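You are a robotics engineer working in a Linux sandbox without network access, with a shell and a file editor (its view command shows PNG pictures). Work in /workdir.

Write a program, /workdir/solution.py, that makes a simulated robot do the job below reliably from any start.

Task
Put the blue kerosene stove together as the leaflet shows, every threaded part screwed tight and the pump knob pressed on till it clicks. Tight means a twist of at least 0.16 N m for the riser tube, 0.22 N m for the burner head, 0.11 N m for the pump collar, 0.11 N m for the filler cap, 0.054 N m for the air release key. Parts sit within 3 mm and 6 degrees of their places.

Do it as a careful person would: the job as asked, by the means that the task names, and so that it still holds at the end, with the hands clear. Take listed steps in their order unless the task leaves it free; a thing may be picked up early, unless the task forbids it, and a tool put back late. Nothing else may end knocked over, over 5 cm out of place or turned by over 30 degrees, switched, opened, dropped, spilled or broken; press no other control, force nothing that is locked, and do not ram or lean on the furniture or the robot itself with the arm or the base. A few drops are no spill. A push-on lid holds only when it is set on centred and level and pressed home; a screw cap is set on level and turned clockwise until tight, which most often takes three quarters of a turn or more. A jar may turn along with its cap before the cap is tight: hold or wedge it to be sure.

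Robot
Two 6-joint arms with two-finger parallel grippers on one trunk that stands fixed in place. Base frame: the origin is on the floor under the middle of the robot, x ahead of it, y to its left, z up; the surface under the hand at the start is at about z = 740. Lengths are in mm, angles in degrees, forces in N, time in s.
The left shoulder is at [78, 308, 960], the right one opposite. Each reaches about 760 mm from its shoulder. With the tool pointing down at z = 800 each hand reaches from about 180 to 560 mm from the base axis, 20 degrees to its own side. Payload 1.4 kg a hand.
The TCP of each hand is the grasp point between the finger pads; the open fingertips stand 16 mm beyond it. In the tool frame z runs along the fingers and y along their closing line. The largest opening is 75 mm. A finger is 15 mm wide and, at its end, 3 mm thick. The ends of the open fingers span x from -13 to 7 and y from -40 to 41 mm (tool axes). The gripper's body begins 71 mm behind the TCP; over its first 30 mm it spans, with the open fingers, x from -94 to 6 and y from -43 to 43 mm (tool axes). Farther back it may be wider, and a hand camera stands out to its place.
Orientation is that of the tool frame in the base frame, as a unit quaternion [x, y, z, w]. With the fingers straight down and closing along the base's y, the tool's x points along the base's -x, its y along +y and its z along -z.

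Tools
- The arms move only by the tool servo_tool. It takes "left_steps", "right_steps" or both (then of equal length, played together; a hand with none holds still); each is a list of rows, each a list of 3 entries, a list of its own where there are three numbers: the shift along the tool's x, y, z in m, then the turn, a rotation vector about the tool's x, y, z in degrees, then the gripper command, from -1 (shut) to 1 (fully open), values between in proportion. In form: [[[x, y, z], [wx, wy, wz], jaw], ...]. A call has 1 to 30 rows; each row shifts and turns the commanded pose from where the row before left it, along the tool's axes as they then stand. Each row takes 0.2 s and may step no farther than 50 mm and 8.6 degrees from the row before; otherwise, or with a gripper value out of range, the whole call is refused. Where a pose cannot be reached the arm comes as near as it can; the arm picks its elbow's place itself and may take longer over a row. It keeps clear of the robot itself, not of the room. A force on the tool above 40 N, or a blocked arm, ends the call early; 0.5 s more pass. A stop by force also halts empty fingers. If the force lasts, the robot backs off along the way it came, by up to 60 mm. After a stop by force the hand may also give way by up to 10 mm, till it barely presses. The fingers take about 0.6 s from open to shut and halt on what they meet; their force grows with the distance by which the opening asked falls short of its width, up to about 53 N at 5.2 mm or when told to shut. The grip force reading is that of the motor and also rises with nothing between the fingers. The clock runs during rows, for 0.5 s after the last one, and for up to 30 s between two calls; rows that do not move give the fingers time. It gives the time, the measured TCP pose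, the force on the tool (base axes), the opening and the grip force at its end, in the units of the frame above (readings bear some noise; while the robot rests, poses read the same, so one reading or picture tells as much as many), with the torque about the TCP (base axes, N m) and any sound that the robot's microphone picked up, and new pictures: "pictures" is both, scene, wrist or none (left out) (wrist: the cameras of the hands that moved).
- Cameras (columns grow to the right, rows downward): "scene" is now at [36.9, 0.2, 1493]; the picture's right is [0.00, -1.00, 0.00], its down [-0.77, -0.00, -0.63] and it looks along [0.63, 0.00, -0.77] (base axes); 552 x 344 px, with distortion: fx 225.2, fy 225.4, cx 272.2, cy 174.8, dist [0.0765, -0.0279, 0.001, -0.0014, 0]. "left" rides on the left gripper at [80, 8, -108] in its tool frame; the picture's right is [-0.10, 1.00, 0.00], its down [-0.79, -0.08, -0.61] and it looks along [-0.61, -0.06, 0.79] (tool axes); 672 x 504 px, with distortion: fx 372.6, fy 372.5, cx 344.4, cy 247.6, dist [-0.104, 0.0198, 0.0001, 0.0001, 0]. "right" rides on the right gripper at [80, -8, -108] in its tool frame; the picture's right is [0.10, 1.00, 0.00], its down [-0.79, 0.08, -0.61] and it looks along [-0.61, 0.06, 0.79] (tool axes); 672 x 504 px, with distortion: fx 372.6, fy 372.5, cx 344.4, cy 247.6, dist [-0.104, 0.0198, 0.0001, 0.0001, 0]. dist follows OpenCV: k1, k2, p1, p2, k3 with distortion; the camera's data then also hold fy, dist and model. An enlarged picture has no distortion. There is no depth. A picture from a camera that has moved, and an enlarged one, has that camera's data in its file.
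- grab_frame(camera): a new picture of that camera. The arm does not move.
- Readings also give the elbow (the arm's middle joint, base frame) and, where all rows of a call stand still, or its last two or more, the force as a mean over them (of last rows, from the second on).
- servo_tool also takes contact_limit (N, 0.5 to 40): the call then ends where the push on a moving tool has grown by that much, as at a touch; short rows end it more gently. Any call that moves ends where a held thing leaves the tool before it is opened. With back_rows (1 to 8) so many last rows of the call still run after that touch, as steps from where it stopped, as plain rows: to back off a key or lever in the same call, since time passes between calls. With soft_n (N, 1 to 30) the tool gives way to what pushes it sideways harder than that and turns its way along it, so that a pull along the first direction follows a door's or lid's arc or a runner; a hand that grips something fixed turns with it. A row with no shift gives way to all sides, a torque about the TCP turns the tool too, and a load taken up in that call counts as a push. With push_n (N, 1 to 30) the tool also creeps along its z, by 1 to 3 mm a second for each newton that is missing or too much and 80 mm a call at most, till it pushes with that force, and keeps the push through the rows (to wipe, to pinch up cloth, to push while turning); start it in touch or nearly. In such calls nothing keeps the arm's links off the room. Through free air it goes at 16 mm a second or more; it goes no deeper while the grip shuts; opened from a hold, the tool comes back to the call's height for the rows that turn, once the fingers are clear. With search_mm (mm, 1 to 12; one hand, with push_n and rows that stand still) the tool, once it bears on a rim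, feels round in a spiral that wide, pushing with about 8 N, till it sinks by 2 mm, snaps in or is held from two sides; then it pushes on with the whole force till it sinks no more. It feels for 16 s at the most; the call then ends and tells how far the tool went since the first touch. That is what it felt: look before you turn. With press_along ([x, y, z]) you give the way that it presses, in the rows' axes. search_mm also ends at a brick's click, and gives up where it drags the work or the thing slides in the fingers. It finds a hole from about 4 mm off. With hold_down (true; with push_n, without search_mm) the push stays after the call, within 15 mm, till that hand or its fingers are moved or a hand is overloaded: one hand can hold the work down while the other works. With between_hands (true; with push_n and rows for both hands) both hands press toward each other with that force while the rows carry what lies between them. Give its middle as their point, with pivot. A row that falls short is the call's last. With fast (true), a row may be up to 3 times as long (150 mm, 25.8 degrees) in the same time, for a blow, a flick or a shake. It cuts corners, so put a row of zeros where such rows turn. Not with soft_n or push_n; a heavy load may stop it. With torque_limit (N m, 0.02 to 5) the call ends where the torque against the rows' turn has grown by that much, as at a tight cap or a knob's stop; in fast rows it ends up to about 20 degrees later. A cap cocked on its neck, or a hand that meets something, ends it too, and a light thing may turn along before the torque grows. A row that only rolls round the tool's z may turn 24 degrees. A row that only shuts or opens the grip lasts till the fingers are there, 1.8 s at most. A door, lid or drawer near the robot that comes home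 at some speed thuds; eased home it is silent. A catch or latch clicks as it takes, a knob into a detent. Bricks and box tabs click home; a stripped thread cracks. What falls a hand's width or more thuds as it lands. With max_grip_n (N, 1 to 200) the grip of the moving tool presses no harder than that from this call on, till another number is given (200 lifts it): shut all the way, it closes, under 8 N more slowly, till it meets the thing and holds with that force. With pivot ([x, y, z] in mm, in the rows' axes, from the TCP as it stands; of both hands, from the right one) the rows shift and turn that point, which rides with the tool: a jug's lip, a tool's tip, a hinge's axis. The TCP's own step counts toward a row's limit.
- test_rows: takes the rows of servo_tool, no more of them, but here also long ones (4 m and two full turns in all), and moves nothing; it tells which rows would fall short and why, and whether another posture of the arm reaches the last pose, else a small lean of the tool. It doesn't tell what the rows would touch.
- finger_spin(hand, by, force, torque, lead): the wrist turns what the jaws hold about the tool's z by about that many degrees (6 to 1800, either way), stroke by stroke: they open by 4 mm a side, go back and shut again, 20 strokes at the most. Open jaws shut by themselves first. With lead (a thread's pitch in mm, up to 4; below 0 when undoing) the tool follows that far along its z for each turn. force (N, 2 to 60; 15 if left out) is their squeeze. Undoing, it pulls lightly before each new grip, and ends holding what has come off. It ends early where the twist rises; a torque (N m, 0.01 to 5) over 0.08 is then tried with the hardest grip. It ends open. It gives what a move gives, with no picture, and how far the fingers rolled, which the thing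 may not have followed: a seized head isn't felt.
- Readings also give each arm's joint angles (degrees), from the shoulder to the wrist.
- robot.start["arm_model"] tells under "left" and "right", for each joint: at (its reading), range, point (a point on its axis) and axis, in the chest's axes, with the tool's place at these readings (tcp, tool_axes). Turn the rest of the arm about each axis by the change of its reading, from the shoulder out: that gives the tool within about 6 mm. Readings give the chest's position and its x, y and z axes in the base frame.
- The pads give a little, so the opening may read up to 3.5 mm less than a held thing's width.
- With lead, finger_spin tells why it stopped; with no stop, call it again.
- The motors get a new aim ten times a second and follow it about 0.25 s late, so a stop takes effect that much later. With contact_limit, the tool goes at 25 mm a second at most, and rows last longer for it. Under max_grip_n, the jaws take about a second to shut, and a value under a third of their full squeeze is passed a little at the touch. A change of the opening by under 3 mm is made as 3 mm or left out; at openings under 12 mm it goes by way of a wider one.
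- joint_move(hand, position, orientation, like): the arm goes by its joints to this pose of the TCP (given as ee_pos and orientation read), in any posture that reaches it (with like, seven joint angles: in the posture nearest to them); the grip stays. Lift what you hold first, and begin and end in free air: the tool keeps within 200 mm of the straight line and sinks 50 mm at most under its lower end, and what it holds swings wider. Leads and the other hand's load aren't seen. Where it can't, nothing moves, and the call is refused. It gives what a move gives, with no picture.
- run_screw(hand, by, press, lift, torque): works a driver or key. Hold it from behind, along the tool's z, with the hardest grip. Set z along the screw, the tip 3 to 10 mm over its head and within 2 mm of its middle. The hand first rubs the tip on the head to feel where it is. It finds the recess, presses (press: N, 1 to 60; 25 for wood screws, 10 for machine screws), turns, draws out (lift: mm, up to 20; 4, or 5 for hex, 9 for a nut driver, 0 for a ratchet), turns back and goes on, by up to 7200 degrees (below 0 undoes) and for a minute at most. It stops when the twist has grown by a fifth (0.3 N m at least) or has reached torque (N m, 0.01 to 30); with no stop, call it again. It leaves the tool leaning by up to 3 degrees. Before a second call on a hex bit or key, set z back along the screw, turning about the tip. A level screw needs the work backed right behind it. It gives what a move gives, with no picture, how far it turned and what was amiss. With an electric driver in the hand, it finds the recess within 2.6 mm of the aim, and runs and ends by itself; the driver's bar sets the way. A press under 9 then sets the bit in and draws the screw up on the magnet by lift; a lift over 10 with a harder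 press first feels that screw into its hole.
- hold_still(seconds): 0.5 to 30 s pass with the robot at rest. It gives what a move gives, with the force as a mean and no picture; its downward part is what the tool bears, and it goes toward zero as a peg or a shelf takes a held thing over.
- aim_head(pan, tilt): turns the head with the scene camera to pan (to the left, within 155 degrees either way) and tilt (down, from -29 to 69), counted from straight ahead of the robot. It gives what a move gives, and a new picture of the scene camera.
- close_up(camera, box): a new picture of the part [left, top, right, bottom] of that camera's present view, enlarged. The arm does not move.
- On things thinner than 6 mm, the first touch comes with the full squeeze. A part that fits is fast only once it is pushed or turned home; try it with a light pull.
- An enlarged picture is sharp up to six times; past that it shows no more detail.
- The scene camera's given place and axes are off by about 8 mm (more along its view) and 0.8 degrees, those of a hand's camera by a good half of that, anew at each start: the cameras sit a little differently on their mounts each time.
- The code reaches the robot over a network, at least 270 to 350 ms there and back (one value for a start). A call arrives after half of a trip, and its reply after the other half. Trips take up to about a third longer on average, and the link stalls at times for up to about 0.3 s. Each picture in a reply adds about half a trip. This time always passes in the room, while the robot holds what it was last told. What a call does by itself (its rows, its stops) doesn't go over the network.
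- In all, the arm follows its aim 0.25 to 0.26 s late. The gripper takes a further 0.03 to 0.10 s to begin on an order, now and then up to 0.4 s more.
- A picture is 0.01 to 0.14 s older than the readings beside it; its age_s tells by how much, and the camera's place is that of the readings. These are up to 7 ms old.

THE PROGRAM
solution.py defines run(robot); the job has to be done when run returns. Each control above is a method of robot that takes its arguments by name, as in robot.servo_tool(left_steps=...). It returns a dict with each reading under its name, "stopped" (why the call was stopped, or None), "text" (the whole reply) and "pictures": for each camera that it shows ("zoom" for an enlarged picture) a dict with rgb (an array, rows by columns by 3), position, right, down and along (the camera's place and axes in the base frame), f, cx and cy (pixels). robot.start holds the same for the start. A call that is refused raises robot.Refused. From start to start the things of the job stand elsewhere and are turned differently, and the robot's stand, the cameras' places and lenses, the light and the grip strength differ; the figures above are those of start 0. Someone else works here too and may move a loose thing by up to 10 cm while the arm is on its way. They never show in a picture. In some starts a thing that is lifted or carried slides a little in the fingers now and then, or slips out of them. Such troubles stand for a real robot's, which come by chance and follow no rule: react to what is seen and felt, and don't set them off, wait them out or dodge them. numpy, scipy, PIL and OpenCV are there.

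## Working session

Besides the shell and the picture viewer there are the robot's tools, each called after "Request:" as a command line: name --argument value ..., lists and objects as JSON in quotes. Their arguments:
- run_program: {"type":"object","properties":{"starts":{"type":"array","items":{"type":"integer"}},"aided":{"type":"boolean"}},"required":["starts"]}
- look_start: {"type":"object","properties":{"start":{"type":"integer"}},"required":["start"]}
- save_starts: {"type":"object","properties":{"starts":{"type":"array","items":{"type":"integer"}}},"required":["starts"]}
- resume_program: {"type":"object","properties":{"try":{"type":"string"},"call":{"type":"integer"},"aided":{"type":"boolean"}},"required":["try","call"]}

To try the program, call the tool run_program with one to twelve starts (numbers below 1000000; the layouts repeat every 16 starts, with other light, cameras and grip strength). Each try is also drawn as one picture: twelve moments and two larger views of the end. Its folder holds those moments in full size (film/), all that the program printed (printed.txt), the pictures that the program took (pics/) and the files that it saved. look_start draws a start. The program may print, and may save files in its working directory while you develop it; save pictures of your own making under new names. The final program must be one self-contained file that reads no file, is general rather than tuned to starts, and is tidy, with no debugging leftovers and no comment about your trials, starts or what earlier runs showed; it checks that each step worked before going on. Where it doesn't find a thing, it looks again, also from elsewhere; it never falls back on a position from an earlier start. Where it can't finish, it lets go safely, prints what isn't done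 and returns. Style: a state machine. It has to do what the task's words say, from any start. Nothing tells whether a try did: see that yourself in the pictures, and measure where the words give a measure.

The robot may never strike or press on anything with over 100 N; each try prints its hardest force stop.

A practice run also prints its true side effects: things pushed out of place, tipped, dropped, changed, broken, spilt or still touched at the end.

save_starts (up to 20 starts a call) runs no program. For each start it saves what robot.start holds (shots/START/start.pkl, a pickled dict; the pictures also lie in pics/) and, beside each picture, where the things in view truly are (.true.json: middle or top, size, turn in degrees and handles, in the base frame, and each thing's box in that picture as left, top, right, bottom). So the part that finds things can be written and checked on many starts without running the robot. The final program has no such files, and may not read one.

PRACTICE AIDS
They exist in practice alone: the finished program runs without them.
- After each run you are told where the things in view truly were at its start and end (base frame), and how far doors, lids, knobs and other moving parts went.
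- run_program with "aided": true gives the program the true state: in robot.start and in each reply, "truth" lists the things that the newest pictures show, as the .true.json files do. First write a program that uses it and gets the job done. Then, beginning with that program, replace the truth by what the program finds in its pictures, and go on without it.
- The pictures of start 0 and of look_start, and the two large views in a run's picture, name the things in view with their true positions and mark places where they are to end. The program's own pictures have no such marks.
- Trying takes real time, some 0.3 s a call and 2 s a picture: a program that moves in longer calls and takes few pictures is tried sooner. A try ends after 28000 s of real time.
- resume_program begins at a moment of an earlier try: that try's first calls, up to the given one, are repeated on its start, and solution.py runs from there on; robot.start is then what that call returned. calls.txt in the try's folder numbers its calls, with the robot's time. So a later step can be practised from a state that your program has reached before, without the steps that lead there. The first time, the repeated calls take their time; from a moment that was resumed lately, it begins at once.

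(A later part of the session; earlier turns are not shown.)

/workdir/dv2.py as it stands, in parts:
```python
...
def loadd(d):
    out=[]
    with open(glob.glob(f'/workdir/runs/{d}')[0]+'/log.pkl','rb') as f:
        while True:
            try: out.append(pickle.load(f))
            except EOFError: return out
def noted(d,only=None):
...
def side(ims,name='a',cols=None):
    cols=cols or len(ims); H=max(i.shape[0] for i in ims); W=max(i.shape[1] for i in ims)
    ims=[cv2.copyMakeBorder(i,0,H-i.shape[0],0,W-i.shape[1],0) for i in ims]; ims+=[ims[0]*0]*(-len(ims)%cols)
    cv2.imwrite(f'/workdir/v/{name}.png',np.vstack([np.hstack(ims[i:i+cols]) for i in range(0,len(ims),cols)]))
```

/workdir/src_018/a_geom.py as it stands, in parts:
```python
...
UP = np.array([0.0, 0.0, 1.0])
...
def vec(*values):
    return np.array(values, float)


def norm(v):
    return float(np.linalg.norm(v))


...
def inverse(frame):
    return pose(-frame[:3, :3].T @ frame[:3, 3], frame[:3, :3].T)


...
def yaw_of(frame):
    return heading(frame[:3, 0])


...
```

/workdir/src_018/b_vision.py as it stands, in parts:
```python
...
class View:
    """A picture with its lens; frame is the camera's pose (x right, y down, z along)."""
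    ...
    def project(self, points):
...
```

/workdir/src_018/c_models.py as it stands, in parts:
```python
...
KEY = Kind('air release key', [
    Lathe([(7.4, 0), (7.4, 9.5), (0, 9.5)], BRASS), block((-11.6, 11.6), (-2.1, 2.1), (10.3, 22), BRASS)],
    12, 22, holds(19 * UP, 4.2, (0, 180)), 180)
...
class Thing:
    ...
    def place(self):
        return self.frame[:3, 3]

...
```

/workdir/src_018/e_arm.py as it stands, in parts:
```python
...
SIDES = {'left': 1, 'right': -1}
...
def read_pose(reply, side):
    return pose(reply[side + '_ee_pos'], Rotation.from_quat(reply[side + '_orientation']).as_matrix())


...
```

```bash
cd /workdir && cat src/k_fitting.py
```

```text
from j_skills import *


# ---------------------------------------------------------------------------
# Fitting a held part to the stove
# ---------------------------------------------------------------------------

SEARCH_PATTERN = 1.3 * np.array([(0, 0), (0, 1), (0, -1), (0.9, 0.5), (-0.9, -0.5), (-0.9, 0.5), (0.9, -0.5),
                                 (0, 2), (0, -2), (1.7, 0), (-1.7, 0), (0, 0)])
SIGHT_BIAS = 1.1
RUN_UP = 2.5
LEAD_IN, THREAD_PITCH, THREAD_LENGTH = 4.0, 1.25, 6.0
COLLAR_DEPTH = 12.0
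ROLL_STIFFNESS = STIFFNESS[5] / 1000


class Fitting:
    """The work of one hand on one part at its seat; goal is where the part has to go, as last measured.

    A part is set down tipped and a little short of its mate, so that its low edge dips in; a shove then takes it
    to where that edge catches, and there it is stood upright.
    """

    def __init__(self, grasp, seat, engaged=None):
        self.hand, self.part, self.width, self.seat = grasp.hand, grasp.thing, grasp.width, seat
        self.bench, self.name = self.hand.bench, seat.kind.name
        self.grip = self.taken = self.part.local
        goals = seatings(self.hand, self.part, seat, self.grip, self.width)
        if not goals:
            raise Trouble(f'the seat of the {self.name} is out of reach')
        self.goal = goals[len(goals) // 2 if seat.torque else 0]
        step = seat.kind.period or 15
        span = min(15 * (len(goals) - 1), 210) // step * step
        self.sweep = np.linspace(0, span, span // 21 + 2) - 15 * (len(goals) // 2 - (len(goals) - 1 - span // 15) // 2)
        if engaged is not None:
            self.sweep += wrap(yaw_of(engaged) - yaw_of(self.goal))
            self.goal = flat_pose(engaged[:3, 3], yaw_of(engaged))
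        self.tight = False
        self.push = 1.5 if self.part.kind.height > 80 else 2.5
        self.choose_tip()

    def choose_tip(self):
        """Settle which edge of the part is the low one, and by how much it is tipped."""
        hand, seat = self.hand, self.seat
        inward = heading(hand.base - self.goal[:3, 3])
        if seat.kind is LEG:
            inward -= wrap(inward - yaw_of(self.goal) - 45, 90)
        posts, outline = self.bench.posts([self.part]), hand.outline(self.width)
        for self.tip, side in ((seat.tip, 0), (seat.tip, 180), (0.6 * seat.tip, 0), (0.6 * seat.tip, 180), (0, 0)):
            self.low = toward(inward + side)
            tools = [self.tool(seat.entry + height, tip=self.tip) for height in (-4, 0, HOVER)]
            if all(hand.reaches(tool, 1) for tool in tools) and hand.gap(tools[1], outline, posts) > 4:
                break
        self.way = self.low if seat.peg else -self.low
        DEV.say('tip', self.tip, side, self.low, hand.joints_for(tools[1]), self.sweep[[0, -1]])  # dev

    def tool(self, height, turned=0.0, aside=0 * UP, tip=0.0):
        """The tool's pose with the part at a height above its seat."""
        frame = shifted(self.goal @ flat_pose(height * UP, -turned), aside)
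        return nudged(frame, np.r_[0, 0, 0, tip * np.cross(UP, self.low)]) @ inverse(self.grip)

    @property
    def foot(self):
        return apply(self.hand.frame, self.grip[:3, 3])

    @property
    def offset(self):
        """Where the part's foot is, counted from its seat."""
        return self.foot - self.goal[:3, 3]

    def note(self, word):  # dev
        DEV.say(word, self.offset, lean_of(self.hand.frame @ self.grip), self.hand.width, DEV.truth(self.name, self.seat.local[:2, 3]))  # dev

    def hover_pose(self, height, tip):
        """Pegs wait beside their holes, against whose darkness their ends would not show."""
        across = unit(np.cross(UP, self.tool(height)[:3, 0]))
        places = [self.tool(height + HOVER, aside=side * 20 * self.seat.peg * across, tip=tip) for side in (1, -1, 0)]
        outline, posts = self.hand.outline(self.width, self.part.kind, self.grip), self.bench.posts([self.part])
        return next((tool for tool in places if self.hand.reaches(tool) and self.hand.gap(tool, outline, posts) > 9),
                    places[-1])

    def rising(self, height):
        """The tool's pose straight above where it is, with the part no lower than height."""
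        return shifted(self.hand.frame, max(height - self.offset[2], 0) * UP)

    def measure(self):
        """Find the part and the tank in the same pictures."""
        hand, tank = self.hand, self.bench.tank
        check_hold(hand, self.width)
        wide, near = hand.look(), hand.look(self.part.place + 5 * UP, 1.8 if self.part.kind.reach > 45 else 2.2)
        if not hand.inspect([wide, near], self.taken):
            raise Trouble(f'the {self.name} does not show in the fingers')
        self.grip, yaw = self.part.local, yaw_of(self.goal) - yaw_of(tank.frame)
        fit = self.bench.sight_tank([wide, near])
        if not fit:
            raise Trouble('the tank is not in sight')
        drift = hand.frame @ inverse(wide.tool)
        sight = unit((self.foot - apply(drift, wide.eye)) * (1, 1, 0))
        self.goal = shifted(drift @ fit.frame @ flat_pose(self.seat.local[:3, 3], yaw), SIGHT_BIAS * sight)
        self.note('measured')  # dev

    def lift_for(self, joints, height):
        """The shoulder's turn that lifts the part by height."""
        return math.degrees(height / -joint_twists(self.hand.base, joints, self.foot)[0][1, 2])

    def poise(self, height, aside, tip):
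        """Aim the part from above, so that the shoulder alone can set it down; returns the joints for that."""
        hand, target = self.hand, self.goal[:3, 3] + aside + height * UP
        joints, lifted = hand.joints_for(self.tool(height, 0, aside, tip)), self.rising(height + 10)
        above = joints - SHOULDER_ONLY * self.lift_for(joints, 10)
        hand.follow(hand.line(lifted, 6) + hand.line(hand.tool_for(above), 8, 3, lifted)[:-1] + [above])
        for tolerance in (0.12, 0.17, 0.22, 0.3):
            above = hand.fine_joints(self.grip[:3, 3], target)
            above[1] = above[1] - self.lift_for(above, 9) if self.offset[2] < height + 4.5 else hand.joints[1]
            hand.point_wrist(above)
            joints = hand.fine_joints(self.grip[:3, 3], target)
            DEV.say('  wrist', (joints - hand.joints)[3:5], self.offset[2] - height)  # dev
            if norm((joints - hand.joints) * WRIST_ONLY) < tolerance and self.offset[2] > height + 2:
                break
        return joints

    def shove(self):
        """Urge the part along its way, harder and harder; False if it slides on instead of catching."""
        hand, start = self.hand, self.offset
        rest = hand.order - hand.way * hand.friction * WRIST_ONLY
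        for force in self.push * vec(0.4, 0.8, 1.25, 1.8):
            hand.urge(rest, force * self.way, 0.2 * self.push * np.cross(UP, self.way))
            moved = self.offset - start
            DEV.say('  shove', force, moved @ self.way, moved @ np.cross(UP, self.way), moved[2], DEV.truth(self.name, self.seat.local[:2, 3]))  # dev
            if moved @ self.way > RUN_UP + 3 + 1.2 * force / self.push:
                return False
            if moved[2] < -2.2:
                break
        return True

    def lower(self, height, force):
        self.hand.press(self.hand.line(self.tool(height), 3.5, 2), force)
        self.note(f' lower {height:.0f} {force}')  # dev

    def try_entry(self, height, aside, tip):
        """One try at getting the part into its mate; True if it has gone in."""
        self.hand.land(self.poise(height, aside - RUN_UP * bool(tip) * self.way, tip), self.push)
        self.note(' landed')  # dev
        landed, threaded = self.offset[2], self.seat.torque and height == self.seat.entry
        if tip and landed > height - 5.5 and not self.shove():
            return False
        if self.seat.kind is KNOB:
            self.lower(height - 3, self.push)
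            return self.press_home()
        if threaded:
            self.lower(height - LEAD_IN - 2, self.push)
            if DEV.option('accept', self, False): return True  # dev
            return self.offset[2] < max(landed - 2.2, height - 3.3)
        if not tip and landed > height - 2.5:
            return False
        depth = min(height, 10)
        self.lower(height - depth, self.push)
        return self.offset[2] < height - 0.55 * depth

    def enter(self, height, tip):
        """Find the way in at the height where the part meets its mate."""
        for count, (along, across) in enumerate(SEARCH_PATTERN):
            if count % 4 == 3:
                self.hand.go(self.rising(height + 12), step=6)
                self.hand.go(self.hover_pose(height + 12 * (height > self.seat.entry), tip), step=10)
                self.measure()
            check_hold(self.hand, self.width)
            DEV.say('try', count)  # dev
            if self.try_entry(height, along * self.way + across * np.cross(UP, self.way), tip):
                self.goal = shifted(self.goal, self.offset * (1, 1, 0))
                return
        self.hand.go(self.rising(self.seat.clear + HOVER), step=8)
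        raise Trouble(f'the {self.name} does not go in')

    def sink(self, end, force):
        """Lower the part along its mate; stops where it no longer follows."""
        start = self.offset[2]
        for height in np.linspace(start, end, int(max(start - end, 0) / 14) + 2)[1:]:
            self.lower(height, force)
            if self.offset[2] > height + 3:
                self.hand.stir(0.5 * self.push)
                self.note(' stirred')  # dev
            if self.offset[2] > height + 6:
                break

    def insert(self):
        """Bring the part from the air into its mate: to its seat, or to the start of its thread."""
        hand, seat = self.hand, self.seat
        over_rod = seat.kind is COLLAR
        hand.travel(self.hover_pose(seat.clear, 0 if over_rod else self.tip))
        self.measure()
        DEV.hook('trials', self)  # dev
        if over_rod:
            self.enter(seat.clear - COLLAR_DEPTH, 0)
            self.sink(seat.entry + 12, 0)
            if self.offset[2] > seat.entry + 18:
                hand.go(self.rising(seat.clear + HOVER), step=8)
                raise Trouble('the collar does not slide down the rod')
            self.measure()
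        self.enter(seat.entry, self.tip)
        if not seat.torque and seat.kind is not KNOB:
            self.sink(0, 1.5)
            if self.offset[2] > max(0.4 * seat.entry, 4):
                hand.go(self.rising(seat.clear + HOVER), step=8)
                raise Trouble(f'the {self.name} does not go all the way in')

    def press_home(self):
        """Press down, harder and harder, till there is a click."""
        hand = self.hand
        joints, rest, force = hand.joints, hand.order, 0
        hand.sounds = ''
        while force < 34 and 'click' not in hand.sounds:
            loads = [hand.load_for(joints, -(force + more) * UP) for more in (1.5, 3, 4.5, 5.7)]
            force += 5.7
            going = hand.send(hand.rows([rest + load for load in loads]))
            self.note(f' press {force:.0f} {hand.reply[hand.side + "_wrist_force"]}')  # dev
            if not going or norm(self.offset[:2]) > 7:
                break
        hand.send(hand.rows(np.linspace(hand.order, hand.joints + hand.sag, 6)[1:]))
        self.note(' eased')  # dev
        return 'click' in hand.sounds

    def stroke(self, height, angles, squeeze, again, lag):
        """Turn the part through angles; again, the hand first goes back for a new grip, allowing for its lag.

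        The light squeeze lets the fingers slip on a tight part. Returns the twist that holds them back (N m).
        """
        hand = self.hand
        forth = [hand.joints_for(self.tool(height, angle)) for angle in angles]
        rows = []
        if again:
            back = hand.orders([hand.joints_for(self.tool(height, angle) @ pose(-lag)) for angle in angles[-2::-1]])
            rows += hand.rows([hand.joints + hand.sag])
            rows += hand.rows([hand.order], min(2 * self.part.kind.radius + 16, OPEN))
            rows += hand.rows(back + back[-1:], fast=True)
        rows += hand.rows([hand.order], 0)
        orders = [order + hand.load_for(order, -UP) for order in hand.orders(forth[1:], forth[0])]
        rows += hand.rows(orders + orders[-1:], fast=True)
        if not hand.send(rows, fast=True, max_grip_n=squeeze) or hand.width < self.width - 4.5:
            raise Trouble(f'the fingers have lost the {self.name}')
        return (hand.order - hand.joints)[5] * ROLL_STIFFNESS

    def holds_twist(self, idle):
        """Whether the part, gripped hard, stands more than the twist that makes it tight."""
        hand, wanted = self.hand, 1.25 * self.seat.torque + 0.07
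        hand.shut(max_grip_n=200)
        for _ in range(4):
            order = hand.order.copy()
            order[5] = hand.joints[5] + (idle + wanted + 0.07) / ROLL_STIFFNESS
            hand.send(hand.rows([order, order]))
            twist = (hand.order - hand.joints)[5] * ROLL_STIFFNESS - idle
            self.note(f' twist {twist:.2f} roll {hand.joints[5]:.1f}')  # dev
            if not 0.06 < twist < wanted:
                break
        return twist >= wanted

    def screw(self):
        """Turn the part down its thread, stroke by stroke, till it is tight."""
        hand, sweep = self.hand, self.sweep
        top, lag, turned, twists = self.offset[2], 0 * UP, 0.0, []
        squeeze = float(np.clip(self.seat.torque / self.part.kind.radius * 1100, 6, 11))
        squeeze = DEV.option('squeeze', self, squeeze)  # dev
        self.hand_over()
        for count in range(int(7 * 360 / np.ptp(sweep))):
            angles = sweep if count else np.linspace(0, sweep[-1], 6)
            turned += np.ptp(angles)
            height = top - min(turned / 360 * THREAD_PITCH, THREAD_LENGTH)
            twists.append(self.stroke(height, angles, squeeze, count > 0, lag))
            miss = twist_between(np.eye(4), inverse(self.tool(height, sweep[-1])) @ hand.frame)[:3]
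            lag = np.clip(lag + 0.6 * miss * (1, 0, 1) * bool(count), -6, 6)
            usual = (hand.sag + hand.friction)[5] * ROLL_STIFFNESS
            idle = np.median(twists[:-1][:5] + [usual])
            self.note(f' stroke {count} {turned:.0f} h {height:.1f} tw {twists[-1]:.2f} idle {idle:.2f} lag {lag.round(1)} grip {hand.reply[hand.side + "_grip_force"]}')  # dev
            if self.seat.kind is KEY:
                self.tight = hand.width > self.width + 1.2
            elif twists[-1] > idle + 0.09 or turned > 4.5 * 360:
                self.tight = self.holds_twist(idle)
            if self.tight:
                return
        raise Trouble(f'the {self.name} does not get tight')

    def hand_over(self):
        """From now on the part counts as a piece of the stove."""
        if self.part.carrier is self.hand:
            yaw = yaw_of(self.hand.frame @ self.grip) - yaw_of(self.bench.tank.frame)
            self.part.local, self.part.carrier = flat_pose(self.seat.local[:3, 3], yaw), self.bench.tank

    def release(self):
        hand, part = self.hand, self.part
        DEV.hook('wreck', self)  # dev
        self.hand_over()
        if self.seat.torque:
            part.local = flat_pose(part.local[:3, 3], yaw_of(hand.frame @ self.grip) - yaw_of(self.bench.tank.frame))
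        hand.let_go(max(self.width, 2 * part.kind.radius * bool(self.seat.torque)) + 14)
        withdraw(hand, 45)
        hand.send(hand.rows([hand.order] * 2, OPEN), max_grip_n=200)


def seen_on_stove(hand, part):
    """The part's pose in the tank's frame as the hand's camera shows it, or None."""
    bench, kind = hand.bench, part.kind
    wide, near = hand.look(), hand.look(apply(part.frame, kind.middle), 1.5 if kind.reach > 45 else 2.2)
    tank = bench.sight_tank([wide, near])
    if not tank:
        return None
    drift = tank.frame @ inverse(bench.tank.frame)
    others = wide.gripper + [(shapes, drift @ frame) for shapes, frame in bench.bodies([part])]
    fits = []
    yaws = {RISER: (20, -20), KEY: (30, -30, 60, -60, 90)}.get(kind, ())
    lean = 0.7 if kind is LEG else 2
    for height, yaw in [(0, 0)] + [(0, yaw) for yaw in yaws] + [(8, 0)]:
        guess = tank.frame @ part.local @ flat_pose(height * UP, yaw)
        fits.append(fit_body([wide, near], kind.shapes, guess, [1, 1, 3, lean, lean, 12], 6, TABLE, others))
        DEV.say('SITS', kind.name, twist_between(part.local, inverse(tank.frame) @ fits[-1].frame), fits[-1].support, fits[-1].count, DEV.truth(kind.name, part.local[:2, 3]))  # dev
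        if fits[-1].support > 0.75:
            break
    fit = max(fits, key=lambda fit: fit.support + 0.1 * (fit is fits[0]))
    return inverse(tank.frame) @ fit.frame if fit.support > 0.55 else None
```

```bash
cd /workdir && cat src/l_job.py xp2.py devtap.py devlog.py build.py lg.sh
```

```text
from k_fitting import *


# ---------------------------------------------------------------------------
# The job, as a state machine: each state does one step and returns the next state
# ---------------------------------------------------------------------------

SEATS = [Seat(RISER, pose(29.6 * UP), 9, 6, torque=0.16),
         Seat(CUP, pose(75.2 * UP), 11.7, 10),
         Seat(HEAD, pose(78 * UP), 9, 6, torque=0.22),
         Seat(INNER_CAP, pose(111.5 * UP), 12.3, 6),
         Seat(OUTER_CAP, pose(111.5 * UP), 6.8, 4, peg=True, clear=18),
         *(Seat(LEG, SOCKETS[index] @ pose(-33.8 * UP), 33.8, 9, peg=True) for index in (0, 2, 1)),
         Seat(RING, pose(153.4 * UP), 10.5, 0),
         Seat(FILLER_CAP, pose(NECK - 10 * UP), 10, 5, torque=0.11),
         Seat(KEY, pose(NECK + 6.8 * UP), 7.2, 7, torque=0.054),
         Seat(PLUNGER, pose(BARREL - 62 * UP), 62, 8, peg=True),
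         Seat(COLLAR, pose(BARREL - 10 * UP), 10, 5, torque=0.11, clear=48),
         Seat(KNOB, pose(BARREL + 26 * UP), 12, 10)]
LOOKOUTS = [vec(x, y, TABLE) for y in (60, 260, 460) for x in (330, 580)]
MOST_STATES, MOST_SETBACKS = 400, 6


class Job:
    def __init__(self, robot):
        self.robot, self.bench = robot, Bench(robot)
        self.left, self.right = self.hands = [Hand(robot, side, self.bench) for side in SIDES]
        self.seats = list(SEATS)
        self.stage = self.survey
        self.haul = self.grasp = self.fitting = None
        self.setbacks = self.hauls = 0
        self.laid_out = []

    def run(self):
        state = self.stage
        for _ in range(MOST_STATES):
            DEV.say('STATE', state.__name__)  # dev
            try:
                state = state()
            except (Trouble, self.robot.Refused, np.linalg.LinAlgError) as trouble:
                print(f'Setback: {trouble}')
                DEV.say('SETBACK', repr(trouble)[:200])  # dev
                self.setbacks += 1
                state = self.recover if self.setbacks <= MOST_SETBACKS else None
            if state is None:
                return

    @property
    def seat(self):
        return self.seats[0]

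    def parts_for(self, seat):
        if seat.kind is LEG:
            return [leg for leg in self.bench.legs if leg.carrier is self.bench.rack]
        return [part for kind, part in self.bench.parts.items() if kind is seat.kind]

    def fitter_of(self, part):
        return self.left if part.kind is RING else self.right

    def use(self, hand):
        """Get the other hand out of this one's way."""
        for other in self.hands:
            if other is not hand:
                other.park()
        return hand

    def look_round(self, hand, views):
        """Look at the tank from several places; returns how often it showed."""
        point, count = apply(self.bench.tank.frame, TANK.middle), 0
        for view in views:
            if self.use(hand).visit(point, *view):
                view = hand.look()
                count += bool(self.bench.sight_tank([view]))
                if self.hauls:
                    self.bench.refresh(view)
        return count

    def relay(self, part, taker, keep_off=np.zeros((0, 4))):
        """Move a part to a place from where the taker can use it; False if there is no way to."""
        for _ in range(4):
            plan = relay_plan(self.hands, part, taker, keep_off)
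            if not plan:
                return False
            self.grasp = plan[0]
            self.use(self.grasp.hand)
            if sight_before_grasp(self.grasp):
                take(self.grasp)
                put_down(*plan)
                return True
        raise Trouble(f'the {part.kind.name} does not stay in its place')

    def survey(self):
        """Find the things on the table with the head's camera."""
        for hand in self.hands:
            hand.jump(hand.parking)
        for aim in HEAD_AIMS:
            self.bench.survey(aim)
            if self.bench.rack and len(self.bench.loose) == len(LOOSE_KINDS):
                break
        if not self.bench.tank or not self.bench.rack:
            raise Trouble('the tank or the rack is not in sight')
        self.stage = self.calibrate
        return self.stage

    def calibrate(self):
        """Learn where each hand's fingers and camera truly are."""
        before = self.bench.tank.frame
        for hand in self.hands:
            for across in (300, 380, 220):
                self.use(hand).travel(pose((330, hand.sign * across, 985), tool_axes(0)), 50)
                if hand.find_fingers(hand.look()):
                    break
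            if not self.look_round(hand, ((330, 0), (300, -hand.sign * 50))):
                raise Trouble(f'the tank does not show to the {hand.side} hand')
        self.bench.realign(before)
        self.stage = self.clear_way
        return self.stage

    def clear_way(self):
        """Plan the tank's way to where both hands can work on it, and take away what stands there."""
        plan = haul_plan(self.bench, *self.hands)
        if not plan:
            self.look_round(self.left, ((300, 40), (300, -40)))
            raise Trouble('there is no way to bring the tank within reach')
        self.haul, in_way = plan
        DEV.say('haul', self.haul.at(1)[:2, 3], self.haul.bow, self.haul.share, [part.kind.name for part in in_way])  # dev
        for part in sorted(in_way, key=lambda part: norm(part.place - self.right.base)):
            if any(self.relay(part, taker, self.haul.swept) for taker in (self.fitter_of(part), self.left)):
                return self.clear_way
        return self.move_tank

    def move_tank(self):
        grip_tank(self.bench, self.haul)
        self.hauls += 1
        drag_tank(self.bench, self.haul)
        release_tank(*self.hands)
        whole = self.haul.share == 1
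        for hand in self.hands[::-1]:
            self.look_round(hand, ((270, -80), (250, 0, 0, 10), (270, 80)) if whole else ((270, 0),))
        tank, goal = self.bench.tank.frame, self.haul.at(1)
        DEV.say('tank', tank[:2, 3], yaw_of(tank), DEV.truth('tank'))  # dev
        near = norm(tank[:3, 3] - goal[:3, 3]) < 30 and abs(wrap(yaw_of(tank) - yaw_of(goal))) < 15
        if not (near and all(map(self.can_work_at, self.seats))) and self.hauls < 4:
            return self.clear_way
        self.stage = self.lay_out
        return self.stage

    def can_work_at(self, seat):
        """Whether the tank stands so that a hand can reach this seat with its part."""
        if seat.kind in (LEG, PLUNGER):
            return any(grasp_for_seat(self.hands, part, seat) for part in self.parts_for(seat))
        if seat.torque:
            grasp = Grasp(self.right, Thing(seat.kind, np.eye(4)), *seat.kind.holds[0], 0)
            return bool(seatings(self.right, grasp.thing, seat, inverse(grasp.local), grasp.width))
        return True

    def lay_out(self):
        """While the stove is low, bring near the parts that no hand could take straight to their seats."""
        for seat in self.seats:
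            for part in self.parts_for(seat):
                if part.carrier is None and part.kind is not RING and part not in self.laid_out:
                    self.laid_out.append(part)
                    if not grasp_for_seat(self.hands, part, seat) and self.relay(part, self.right):
                        return self.lay_out
        self.stage = self.fetch
        return self.stage

    def fetch(self):
        """Pick up the next part."""
        if not self.seats:
            return None
        DEV.say('=====', self.seat.kind.name)  # dev
        parts = self.parts_for(self.seat)
        if not parts:
            return self.search
        grasp = next(filter(None, (grasp_for_seat(self.hands, part, self.seat) for part in parts)), None)
        if not grasp:
            if parts[0].carrier or not self.relay(parts[0], self.fitter_of(parts[0])):
                raise Trouble(f'the {self.seat.kind.name} is out of reach')
            return self.fetch
        self.grasp = grasp
        self.use(grasp.hand)
        if not sight_before_grasp(grasp):
            return self.fetch
        take(grasp)
        return self.insert

    def insert(self):
        self.fitting = Fitting(self.grasp, self.seat)
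        self.fitting.insert()
        self.stage = self.check
        return self.screw if self.seat.torque else self.release

    def screw(self):
        self.fitting.screw()
        return self.release

    def release(self):
        self.fitting.release()
        return self.check

    def check(self):
        """See that the part sits in its place. The plunger's bright rod does not show well; it was felt to the bottom."""
        hand, part, seat = self.fitting.hand, self.fitting.part, self.seat
        point, seen = apply(part.frame, part.kind.middle), None
        if seat.kind is PLUNGER:
            return self.tick_off
        for view in (None, (230, -50, 0, 15), (230, 50, 0, 15)):
            if view is None or hand.visit(point, *view):
                found = seen_on_stove(hand, part)
                seen = seen if found is None else found
                if found is not None and self.in_place(found):
                    break
        self.stage = self.fetch
        if seen is None:
            self.bench.forget(part)
            raise Trouble(f'the {part.kind.name} is not on the stove')
        if not self.in_place(seen) or seat.torque and not self.fitting.tight:
            part.local = seen
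            return self.take_again
        return self.tick_off

    def tick_off(self):
        self.seats.pop(0)
        self.setbacks, self.stage = 0, self.fetch
        return self.stage

    def in_place(self, frame):
        miss = frame[:3, 3] - self.seat.local[:3, 3]
        return norm(miss[:2]) < 3 and miss[2] < (8 if self.seat.kind is LEG else 3) and lean_of(frame) < 6

    def take_again(self):
        """Grip a part that is on the stove but not home, to screw it on or to set it in anew."""
        part, seat = self.fitting.part, self.seat
        self.setbacks += 1
        self.grasp = grasp_for_seat(self.hands, part, seat)
        if not self.grasp or self.setbacks > MOST_SETBACKS:
            return None
        hand = self.use(self.grasp.hand)
        hand.travel(self.grasp.before(self.grasp.back), self.grasp.jaw)
        self.bench.sight_tank([hand.look()])
        take(self.grasp, lift=not seat.torque)
        if not seat.torque:
            return self.insert
        self.fitting = Fitting(self.grasp, seat, part.frame)
        self.stage = self.check
        return self.screw

    def search(self):
        """Look for the part that is wanted next, with the head's camera and then with the hands'."""
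        kind, bench = self.seat.kind, self.bench
        if kind in LOOSE_KINDS:
            for hand in self.hands:
                hand.park()
            for aim in HEAD_AIMS[:3]:
                if kind in bench.survey(aim):
                    return self.fetch
            for hand in self.hands if kind in (RING, FILLER_CAP) else self.hands[::-1]:
                for point in LOOKOUTS:
                    if self.use(hand).visit(point * (1, hand.sign, 1), 330):
                        bench.discover(hand.look(), kind)
                    if kind in bench.parts:
                        return self.fetch
        raise Trouble(f'the {kind.name} is nowhere in sight')

    def recover(self):
        """After a setback, get the hands into a known state and take up the stage again."""
        for hand in self.hands:
            part = hand.held
            if part and has_hold(hand, self.grasp.width):
                if self.stage == self.fetch and (part.kind not in LOOSE_KINDS or self.setbacks % 2):
                    return self.insert
                set_aside(self.grasp)
            elif part:
                self.bench.forget(part)
            if hand.jaw == 0:
                hand.let_go(hand.width + 22)
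                withdraw(hand)
            hand.send(hand.rows([hand.order]), max_grip_n=200)
        return self.stage

    def finish(self):
        """Leave the hands empty and clear of the work, and tell what is not done."""
        for hand in self.hands:
            try:
                if hand.held and has_hold(hand, self.grasp.width):
                    set_aside(self.grasp)
                if hand.jaw == 0:
                    hand.let_go(hand.width + 22)
                    withdraw(hand)
                hand.park()
            except (Trouble, self.robot.Refused) as trouble:
                print(f'The {hand.side} hand could not be parked: {trouble}')
        if self.seats:
            print('Not done: ' + ', '.join(seat.kind.name for seat in self.seats))
        else:
            print('The stove is put together.')


def run(robot):
    robot = DEV.begin(robot)  # dev
    job = Job(robot)
    DEV.hook('job', job)  # dev
    job.run()
    job.finish()
import traceback, devlog
PLAN={ # start: (groups, trial kinds, wreck kinds)
 304:('B','',''),308:('B','cup',''),314:('B','riser',''),
 306:('LF','leg',''),312:('LF','',''),317:('LP','leg',''),
 311:('FP','','filler key'),319:('FP','key','key'),305:('FP','filler','collar'),
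 307:('PF','plunger','collar'),309:('PF','',''),313:('PL','plunger',''),
 0:('BLFP','','key'),4:('P','',''),3:('F','','key')}
SUB=dict(B=SEATS[:5],L=SEATS[5:9],F=SEATS[9:11],P=SEATS[11:])
tried=set()
def trials(f):
    if f.name in tried or not any(w in f.name for w in PLAN[DEV.start][1].split()): return
    tried.add(f.name)
    for along,across in ((0,1.4),(0,-1.4),(-1.5,0)):
        DEV.say('RESULT',f.name,along,across,f.try_entry(f.seat.entry,along*f.way+across*np.cross(UP,f.way),f.tip))
def wreck(f):
    hand=f.hand
    if not f.seat.torque or not any(w in f.name for w in PLAN[DEV.start][2].split()): return
    if f.seat.kind is KEY:
        t=DEV.truth(KEY.name,NECK[:2]); hand.let_go(40)
        at=wrap(yaw_of(f.goal)-yaw_of(f.bench.tank.frame)-t[4]-f.sweep[0]-80,180)+f.sweep[0]+80 if t!='-' else 0
        hand.follow([hand.joints_for(f.tool(f.offset[2],a)) for a in np.linspace(f.sweep[-1],at,10)[1:]],fast=True)
    hand.shut(max_grip_n=200); r0=hand.joints[5]; T=.1
    for n in range(16):
        o=hand.order.copy(); o[5]=hand.joints[5]+hand.sag[5]+hand.friction[5]+T/.1745+.3
        hand.send(hand.rows([o,o])); tw=(hand.order-hand.joints-hand.sag-hand.friction)[5]*.1745
        DEV.say(f' WRECK {tw:.2f} rolled {hand.joints[5]-r0:.1f} w {hand.width}',DEV.truth(f.name,f.seat.local[:2,3])[2:],DEV.truth('tank')[2:3])
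        if tw>1.2 or 'crack' in hand.sounds: break
        T=max(tw,0)*1.25+.1
def accept(f,v):
    t=DEV.truth(f.name,f.seat.local[:2,3])
    ok=t!='-' and norm(t[1]-f.seat.local[:2,3])<2 and t[2]<f.seat.local[2,3]+f.seat.entry-1.2
    DEV.say(' truly in',ok); return ok and f.seat.kind not in (RISER,HEAD) or 'mock' in os.getcwd()
def run(robot):
    global MOST_SETBACKS,SEARCH_PATTERN
    devlog.Log.limit=900 if 'mock' not in os.getcwd() else 2400; robot=DEV.begin(robot); job=Job(robot); DEV.hooks.update(trials=trials,wreck=wreck,accept=accept)
    MOST_SETBACKS=2; SEARCH_PATTERN=SEARCH_PATTERN[:7]; groups=[SUB[g] for g in PLAN[DEV.start][0]]
    job.seats=[s for g in groups for s in g]
    for _ in range(4):
        try:
            try: job.run()
            except Exception: DEV.say(traceback.format_exc())
            job.finish()
        except devlog.Cut: DEV.say('CUT'); break
        except Exception: DEV.say(traceback.format_exc())
        if not job.seats or job.stage not in (job.fetch,job.check): break
        bad=next(g for g in groups if job.seat in g); DEV.say('SKIP',job.seat.kind.name)
        job.seats=[s for s in job.seats if s not in bad]; job.setbacks=0; job.stage=job.fetch
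import os
"development taps; every use in src ends with '# dev'"
import os, numpy as np
np.set_printoptions(precision=1,suppress=True,linewidth=200)
def fmt(a):
    if isinstance(a,np.ndarray): return '['+' '.join(fmt(x) for x in a)+']'
    if isinstance(a,(float,np.floating)): return (f'{a:.2f}' if abs(a)<1 else f'{a:.1f}').replace('0.','.',1 if abs(a)<1 else 0)
    if isinstance(a,(list,tuple)): return '('+' '.join(fmt(x) for x in a)+')'
    return str(a)
class Dev:
    robot=None; f=None; start=0
    def begin(s,robot):
        from devlog import Log
        s.robot=Log(robot); s.robot.say=s.say; s.f=open('dev.txt','w'); s.start=int(os.getcwd().split('start')[-1].split('_')[0]); return s.robot
    def say(s,*a):
        if s.f: s.f.write(f"{s.robot.last.get('time_s',0):.0f}s c{s.robot.calls} p{s.robot._n} "+' '.join(fmt(x) for x in a)+'\n'); s.f.flush()
        else: print(*(fmt(x) for x in a))
    hooks={}
    def hook(s,name,*a):
        if name in s.hooks: s.hooks[name](*a)
    def option(s,name,f,v): return s.hooks[name](f,v) if name in s.hooks else v
    def view(s,v,bench,hand=None):
        if s.robot: s.robot.note('view',frame=v.frame,tool=hand and v.tool,width=hand and hand.width,side=hand and hand.side,things=[(t.kind.name,t.frame) for t in bench.things])
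    def truth(s,name,near=None):
        "true (x, y, foot z, top z, yaw, tilt) in the true tank's frame"
        T={}
        for t in s.robot.last.get('truth',()): T.setdefault(t['name'],[]).append(t)
        s.tank=T.get('stove tank',[getattr(s,'tank',None)])[0]
        L=T.get({'leg':'stove leg','tank':'stove tank'}.get(name,name))
        if not L or not s.tank: return '-'
        a=np.radians(s.tank['yaw']); R=np.array([[np.cos(a),np.sin(a)],[-np.sin(a),np.cos(a)]])
        if name=='tank': return 'T',np.array(s.tank['centre'][:2])-68.3*R[0],s.tank['yaw'],s.tank['tilt']
        L=[('T',R@(np.array(t['centre'][:2])-s.tank['centre'][:2])+[68.3,0],t['foot_top_z'][0]-740,t['foot_top_z'][1]-740,(t['yaw']-s.tank['yaw']+180)%360-180,t['tilt']) for t in L]
        return L if near is None else min(L,key=lambda t:np.linalg.norm(t[1]-near))
DEV=Dev()
import pickle, os, cv2, time
import re
KNOWN=re.compile(r'(text|time_s|(left|right)(_ee_pos|_orientation|_wrist_|_grip_|_joint angles|_elbow|_mean force| joints allow)|chest |head pan|truth|arm_model|pictures|real|taken|stops so far|[0-9.]+ times;)')
class Cut(BaseException): pass
class Log:
    say=None; limit=1200
    """wraps robot; appends (name,args,reply without rgb) to log.pkl; own copies of the pictures in p/"""
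    def __init__(s,robot):
        s._r=robot; s.start=robot.start; s.Refused=robot.Refused; s._f=open('log.pkl','ab'); s._n=0; s.calls=0; s.last=dict(robot.start)
        os.makedirs('p',exist_ok=True); s._rec('start',{},robot.start)
    def _rec(s,name,k,r):
        d={a:b for a,b in r.items() if a!='pictures'}; d['pictures']={}
        for c,p in (r.get('pictures') or {}).items():
            s._n+=1; p['n']=s._n
            p['file']=os.path.abspath(f'p/{s._n:03d}_{k.get("camera",c)[0]}{"z" if c=="zoom" else ""}.png')
            cv2.imwrite(p['file'],p['rgb'][:,:,::-1],[cv2.IMWRITE_PNG_COMPRESSION,1])
            d['pictures'][c]={a:b for a,b in p.items() if a!='rgb'}
        d['call']=s.calls
        pickle.dump((name,k,d),s._f); s._f.flush()
    def note(s,tag,**k):
        pickle.dump(('note:'+tag,k,{'call':s.calls}),s._f); s._f.flush()
    def __getattr__(s,name):
        f=getattr(s._r,name)
        def g(**k):
            s.calls+=1
            if s.last.get('time_s',0)>s.limit or s.calls>1500: raise Cut()
            t=time.time(); r=f(**k); r['real']=time.time()-t; s._rec(name,k,r); s.last.update({a:b for a,b in r.items() if a in('time_s','truth')})
            odd={a:b for a,b in r.items() if not KNOWN.match(a) and b is not None}
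            if odd and s.say: s.say('REPLY',name,odd)
            return r
        return g
def rundir(run):
    import glob
    return glob.glob(f'/workdir/runs/{int(run):03d}_*')[0]
def load(run):
    import glob, json
    d=rundir(run); out=[]
    with open(d+'/log.pkl','rb') as f:
        while True:
            try: e=pickle.load(f)
            except EOFError: break
            for c,p in e[2].get('pictures',{}).items():
                if 'file' not in p:
                    for j in glob.glob(f'{d}/pics/*_{c}.json'):
                        m=json.load(open(j))
                        if m['position']==list(p['position']) and m['cx']==p['cx'] and m['cy']==p['cy']: p['file']=j[:-4]+'png'
            out.append(e)
    return out
def rgb(p):
    if 'rgb' not in p: p['rgb']=cv2.imread(p['file'])[:,:,::-1].copy()
    return p
"python3 build.py [final] : src/*.py -> solution.py"
import sys,glob,re
final='final' in sys.argv
out=[] if final else ["import sys; sys.path.insert(0,'/workdir')\n"]
for f in sorted(glob.glob('/workdir/src/*.py')):
    L=[l for l in open(f) if not re.match(r'from [a-z]_\w+ import \*',l) and not(final and l.rstrip().endswith('# dev'))]
    out.append(''.join(L).strip('\n')+'\n\n\n')
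if len(sys.argv)>1 and not final: out.append(open(sys.argv[1]).read())
s=re.sub(r'\n{4,}','\n\n\n',''.join(out)).rstrip()+'\n'
s=re.sub(r'\n\n\n(    def |    @)',r'\n\n\1',s)
open('/workdir/solution.py','w').write(s); compile(s,'solution.py','exec'); print(s.count('\n'),'lines')
#!/bin/bash
# lg.sh RUN_startN [exclude-regex]
cut -c1-220 /workdir/runs/$1/dev.txt | grep -v "${2:-refresh\|sight \|drag\|in hand\|place_at\|turn }" | sed 's/ c[0-9]* / /; s/((T /(T/;  s/ hand out of reach, approached as far as the arm can//; s/REPLY servo_tool//; s/ \.00/ 0/g; s/-\.00/0/g; s/\.0 / /g'
```

```bash
cd /workdir && cat dv2.py && ./lg.sh 018_start312 "refresh\|drag\|turn " | grep -n -A28 "===== air" | head -70; ls runs/018_start312/p | sed -n 55,70p | tr '\n' ' '
```

```text
from dv import *
from k_fitting import *
import pickle,glob
KINDS={k.name:k for k in list(globals().values()) if isinstance(k,Kind)}
def loadd(d):
    out=[]
    with open(glob.glob(f'/workdir/runs/{d}')[0]+'/log.pkl','rb') as f:
        while True:
            try: out.append(pickle.load(f))
            except EOFError: return out
def noted(d,only=None):
    "views with the notes that follow them, by picture number"
    out={}; last=None; state=None
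    for n,k,r in loadd(d):
        if 'truth' in r: state=r
        for c,p in r.get('pictures',{}).items(): last=p
        if n=='note:view' and (only is None or last['n'] in only):
            v=View(rgb(last)); v.frame=k['frame']; v.note=k; v.state=state; v.n=last['n']
            v.gripper=[(gripper_shapes(k['width']),k['tool'])] if k.get('tool') is not None else []
            v.things=[Thing(KINDS[a],b) for a,b in k['things']]; out[last['n']]=v
    return out
def overlay(v,things=None,s=1.0,crop=None,grip=True):
    things=v.things if things is None else things
    Es=[Edges(v,t.kind.shapes,t.frame,v.gripper+[(o.kind.shapes,o.frame) for o in things if o is not t],TABLE,4) for t in things]
    if grip and v.gripper: Es.append(Edges(v,finger_shapes(v.note['width']),v.note['tool'],[(o.kind.shapes,o.frame) for o in things],TABLE,4))
    return draw(v,Es,s,crop=crop)
def side(ims,name='a',cols=None):
    cols=cols or len(ims); H=max(i.shape[0] for i in ims); W=max(i.shape[1] for i in ims)
    ims=[cv2.copyMakeBorder(i,0,H-i.shape[0],0,W-i.shape[1],0) for i in ims]; ims+=[ims[0]*0]*(-len(ims)%cols)
    cv2.imwrite(f'/workdir/v/{name}.png',np.vstack([np.hstack(ims[i:i+cols]) for i in range(0,len(ims),cols)]))
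217:593s p59 ===== air release key
218-600s p60 sight air release key 6 [-.52 .20 1 .04 -.11 3.7] 1 37
219-600s p60 before right air release key 10 46.4 [14.2 -6.9 0 0 0 -5.4]
220-604s p61 sight air release key 6 [-.05 .08 -.24 -.02 -.02 1.8] 1 38
221-604s p61 before right air release key 20 53 [-16.1 .04 0 0 0 -1.2]
222-612s p61 place_at ([-4.1 -1.5 -6.4] [-2.3 -.77 2.7] [-.53 -.10 -.18])
223-614s p61 shut 13.9 [2.3 .95 -.10]
224-614s p61 SETBACK Trouble('the fingers stand at 13.9 mm instead of 4.2')
225-614s p61 STATE recover
226-620s p61 STATE fetch
227:620s p61 ===== air release key
228-622s p62 sight air release key 6 [.10 -.34 -.30 .02 -.01 .18] 1 44
229-622s p62 before right air release key 10 52.2 [.66 -.98 0 0 0 .19]
230-627s p62 place_at ([-1 -.08 .31])
231-628s p62 shut 13.2 [-6.3 .07 -.29]
232-628s p62 SETBACK Trouble('the fingers stand at 13.2 mm instead of 4.2')
233-628s p62 STATE recover
234-634s p62 STATE fetch
235:634s p62 ===== air release key
236-636s p63 sight air release key 6 [.32 1.4 -.74 -.11 .15 -2.1] .52 48
237-636s p63 before right air release key 10 51.8 [-35.3 15.7 0 0 0 .92]
238-641s p64 SETBACK Trouble('the air release key is not where it was')
239-646s p64 SKIP air release key
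240-646s p64 STATE fetch
055_r.png 056_r.png 057_rz.png 058_r.png 059_rz.png 060_r.png 061_r.png 062_r.png 063_r.png 064_r.png 
```

```bash
cd /workdir && cat > /tmp/k1.py <<'E'
import sys; sys.path[:0]=['/workdir','/workdir/src']
from dv2 import *
ims=[]
for run,ns in (('018_start312',[60,61,62,63]),('018_start306',[56,57,58,59])):
    V=noted(run,ns)
    for n in ns:
        if n not in V: continue
        v=V[n]; k=[t for t in v.things if t.kind is KEY]
        tr=[t for t in v.state['truth'] if 'key' in t['name']]
        print(run,n,[(t['centre'],t['yaw'],t['tilt'],t.get('size')) for t in tr], k and (k[0].place.round(1),round(yaw_of(k[0].frame))))
        c=v.project(k[0].place+UP*10) if k else vec(330,300)
        x,y=int(np.clip(c[0],60,612)),int(np.clip(c[1],60,444))
        ims.append(cv2.resize(v.rgb[y-60:y+60,x-60:x+60,::-1],None,fx=2.5,fy=2.5,interpolation=cv2.INTER_CUBIC))
side(ims,'a',4)
E
python3 /tmp/k1.py; ./lg.sh 018_start306 "refresh\|drag\|turn " | grep -A22 "===== air" | head -40
```

```text
018_start312 60 [([594.0, -304.0, 751.0], -53.0, 0, [24.0, 15.0, 22.0])] (array([ 583.3, -303.8,  740. ]), 132)
018_start312 61 [([594.0, -304.0, 751.0], -53.0, 0, [24.0, 15.0, 22.0])] (array([ 597.3, -310.8,  740. ]), 127)
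018_start312 62 [([592.0, -305.0, 751.0], -53.0, 0, [24.0, 15.0, 22.0])] (array([ 581.1, -310.8,  740. ]), 125)
018_start312 63 [([598.0, -305.0, 751.0], -53.0, 0, [24.0, 15.0, 22.0])] (array([ 581.7, -311.8,  740. ]), 126)
018_start306 56 [([523.0, -423.0, 751.0], -60.0, 0, [24.0, 15.0, 22.0])] (array([ 519.2, -424.5,  740. ]), 123)
018_start306 57 [([527.0, -421.0, 751.0], -58.0, 0, [24.0, 15.0, 22.0])] (array([ 537.1, -424.1,  740. ]), 122)
018_start306 58 [([527.0, -421.0, 751.0], -58.0, 0, [24.0, 15.0, 22.0])] (array([ 595.7, -450.9,  740. ]), 2)
018_start306 59 [([527.0, -421.0, 751.0], -58.0, 0, [24.0, 15.0, 22.0])] (array([ 540.1, -420.8,  740. ]), 121)
678s p55 ===== air release key
684s p56 sight air release key 6 [.76 -.22 -.46 .10 -.02 -1.2] 1 38
684s p56 before right air release key 0 39.7 [17.9 .45 0 0 0 -1.2]
694s p56 place_at ([8.5 -2.3 4.6] [5.3 -2.1 3.5] [-3 .51 -2.2] [-1.6 -.23 -2.3])
695s p56 shut 13.2 [-1.1 -.60 -2.4]
695s p56 SETBACK Trouble('the fingers stand at 13.2 mm instead of 4.2')
695s p56 STATE recover
701s p56 STATE fetch
701s p56 ===== air release key
703s p57 sight air release key 6 [-.29 .16 .30 -.08 .01 -4.0] .79 24
703s p57 before right air release key 10 43.9 [62.2 -28.7 0 0 0 -119.5]
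708s p58 sight air release key 6 [.06 -.27 .73 -.24 -.16 -1.9] 1 43
708s p58 before right air release key 20 -16.9 [-50 27.1 0 0 0 119.0]
713s p59 sight air release key 6 [.26 .07 -.11 -.08 .04 4.1] 1 37
713s p59 before right air release key 10 45.3 [-.03 -2.6 0 0 0 4.1]
721s p59 place_at ([.25 -2 -.85] [-1.7 1 -1.3] [-.85 -.42 -.73])
722s p59 shut 13.5 [.13 -.52 -.10]
722s p59 SETBACK Trouble('the fingers stand at 13.5 mm instead of 4.2')
722s p59 STATE recover
728s p59 STATE fetch
728s p59 ===== air release key
730s p60 sight air release key 6 [.04 .12 -.03 -.05 0 1.3] 1 43
730s p60 before right air release key 10 40.6 [.05 1.5 0 0 0 -1.7]
735s p60 place_at ([-.97 -1.4 .13])
737s p60 shut 13.8 [-3.8 -.35 .48]
737s p60 SETBACK Trouble('the fingers stand at 13.8 mm instead of 4.2')
744s p60 SKIP air release key
744s p60 STATE fetch
```

View /workdir/v/a.png

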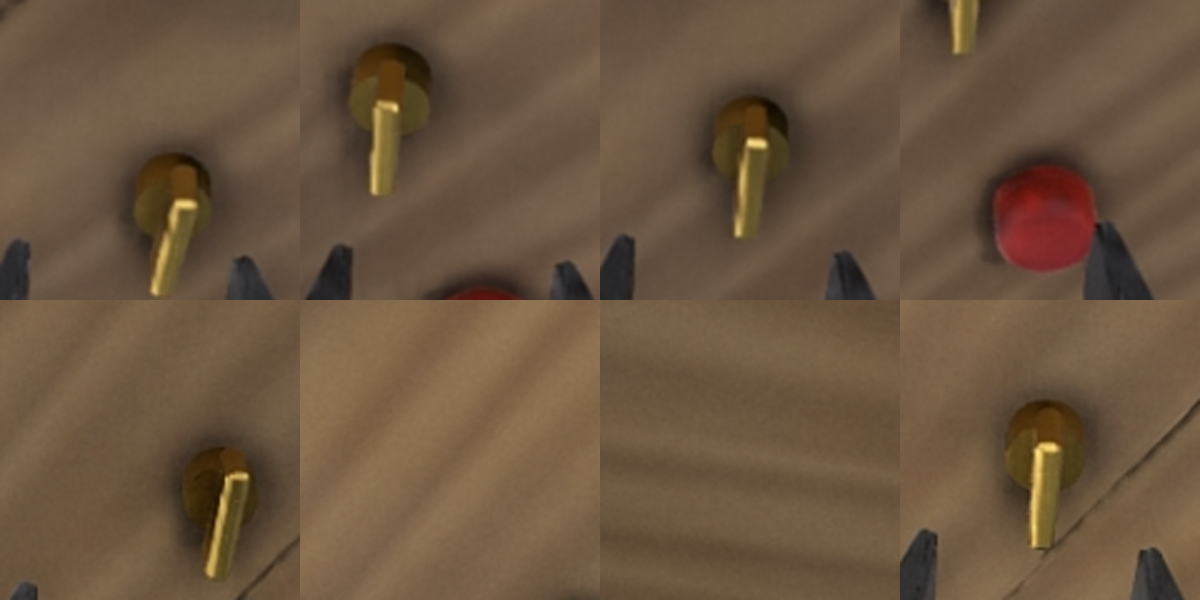

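```bash
cd /workdir && cat > /tmp/k2.py <<'E'
import sys; sys.path[:0]=['/workdir','/workdir/src']
from dv2 import *
np.set_printoptions(precision=1,suppress=True,linewidth=200)
for run in ('018_start312','018_start306'):
    L=loadd(run); start=L[0][2]
    mount={s:inverse(read_pose(start,s))@View(rgb(start['pictures'][s])).told for s in SIDES}
    last=start; out=[]
    for n,k,r in L:
        if n in('grab_frame','close_up') and k['camera']!='scene':
            s=k['camera']; p=list(r['pictures'].values())[0]
            d=np.array(p['position'])-(read_pose(last,s)@mount[s])[:3,3]
            out.append((p['n'],round(norm(d),1)))
            if p['n']==60: print({a:b for a,b in r.items() if a not in('truth','pictures','text')}); print({a:b for a,b in p.items() if a!='rgb'})
            if p['n']>55: print(p['n'],np.array(last[s+'_joint angles']),np.array(last[s+'_ee_pos']),d)
        elif 'left_ee_pos' in r: last=r
    print(run,[o for o in out if o[1]>.6])
E
python3 /tmp/k2.py
```

```text
56 [ 34.8  13.9   0.  108.4  49.1  89.2   8.2] [ 314.  -112.5  892.2] [-0.9 -0.9 -1.2]
57 [ 34.8  13.9   0.  108.4  49.1  89.2   8.2] [ 314.  -112.5  892.2] [-0.9 -0.9 -1.3]
58 [ 29.7   7.3   0.  113.4  56.8  87.8  92.6] [ 302.1 -104.4  910.2] [-1.1  1.   0.2]
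59 [ 29.7   7.3   0.  113.4  56.8  87.8  92.6] [ 302.1 -104.4  910.2] [-1.1  1.   0.3]
{'stopped': None, 'taken': '', 'real': 3.870772361755371, 'call': 250}
{'position': array([ 513.7, -230.3,  900.2]), 'right': array([0.7, 0.7, 0. ]), 'down': array([ 0.5, -0.4,  0.8]), 'along': array([ 0.6, -0.5, -0.6]), 'f': 372.6, 'cx': 344.4, 'cy': 247.6, 'fy': 372.5, 'dist': array([-0.1,  0. ,  0. ,  0. ,  0. ]), 'model': 'radial', 'age_s': 0.021, 'n': 60, 'file': '/workdir/runs/018_start312/p/060_r.png'}
60 [-1.1 68.4  0.  35.5 66.2 96.7 46.4] [ 589.4 -297.6  812. ] [-1.   0.7  0.1]
61 [  2.4  62.3   0.   47.2  55.6 105.6  53. ] [ 602.1 -287.7  815.1] [-1.8  1.  -0.5]
62 [-1.2 66.9  0.  38.2 65.7 97.8 52.2] [ 587.3 -299.5  812.6] [-0.4  0.9  1.4]
63 [-1.6 68.4  0.  35.8 68.3 97.7 51.8] [ 582.6 -302.8  810.7] [1.8 1.  6.8]
64 [-3.4 65.7  0.  40.2 71.1 89.6 49.5] [ 558.2 -294.6  818.4] [-0.8  0.8  0.3]
018_start312 [(12, 0.8), (15, 1.3), (16, 1.2), (17, 1.9), (19, 2.0), (21, 0.9), (24, 0.8), (26, 2.0), (27, 1.9), (28, 1.5), (29, 0.9), (40, 1.1), (41, 1.2), (42, 1.0), (43, 0.9), (45, 0.8), (46, 0.8), (47, 0.7), (49, 0.9), (55, 3.8), (56, 1.7), (57, 1.8), (58, 1.5), (59, 1.5), (60, 1.2), (61, 2.1), (62, 1.7), (63, 7.1), (64, 1.1)]
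56 [-20.   64.2   0.   44.   74.5  88.   39.7] [ 508.1 -426.6  818.4] [-1.1 -0.8 -0.3]
57 [-15.6  54.4   0.   58.6  58.8  93.9  43.9] [ 533.6 -412.2  828.8] [-1.2 -0.5  2.3]
58 [-17.6  61.    0.   48.5  54.4  81.4 -16.9] [ 567.3 -447.8  820.3] [-0.7  0.  -0.2]
59 [-15.7  59.9   0.   54.5  63.   94.7  45.3] [ 523.4 -412.1  802.7] [-1.5 -0.4 -0.2]
{'stopped': None, 'taken': '', 'real': 1.886465072631836, 'call': 340}
{'position': array([ 467. , -342.5,  906.4]), 'right': array([ 0.8,  0.6, -0. ]), 'down': array([ 0.5, -0.6,  0.7]), 'along': array([ 0.4, -0.5, -0.7]), 'f': 372.6, 'cx': 344.4, 'cy': 247.6, 'fy': 372.5, 'dist': array([-0.1,  0. ,  0. ,  0. ,  0. ]), 'model': 'radial', 'age_s': 0.041, 'n': 60, 'file': '/workdir/runs/018_start306/p/060_r.png'}
60 [-15.9  58.1   0.   56.3  61.   94.   40.6] [ 524.5 -414.9  809. ] [-1.2 -0.6 -0.2]
018_start306 [(11, 0.7), (14, 1.0), (15, 0.8), (16, 1.3), (17, 0.8), (18, 0.9), (19, 2.7), (20, 1.2), (21, 0.7), (24, 1.2), (26, 0.7), (27, 2.6), (28, 0.7), (29, 1.0), (30, 0.7), (31, 1.0), (32, 1.5), (33, 1.0), (34, 1.5), (39, 1.5), (40, 0.8), (41, 0.8), (42, 1.1), (43, 1.1), (45, 1.0), (46, 1.1), (47, 1.0), (48, 1.0), (49, 1.1), (50, 1.2), (51, 1.6), (52, 0.8), (53, 0.8), (54, 1.4), (55, 1.4), (56, 1.4), (57, 2.6), (58, 0.7), (59, 1.6), (60, 1.3)]
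```

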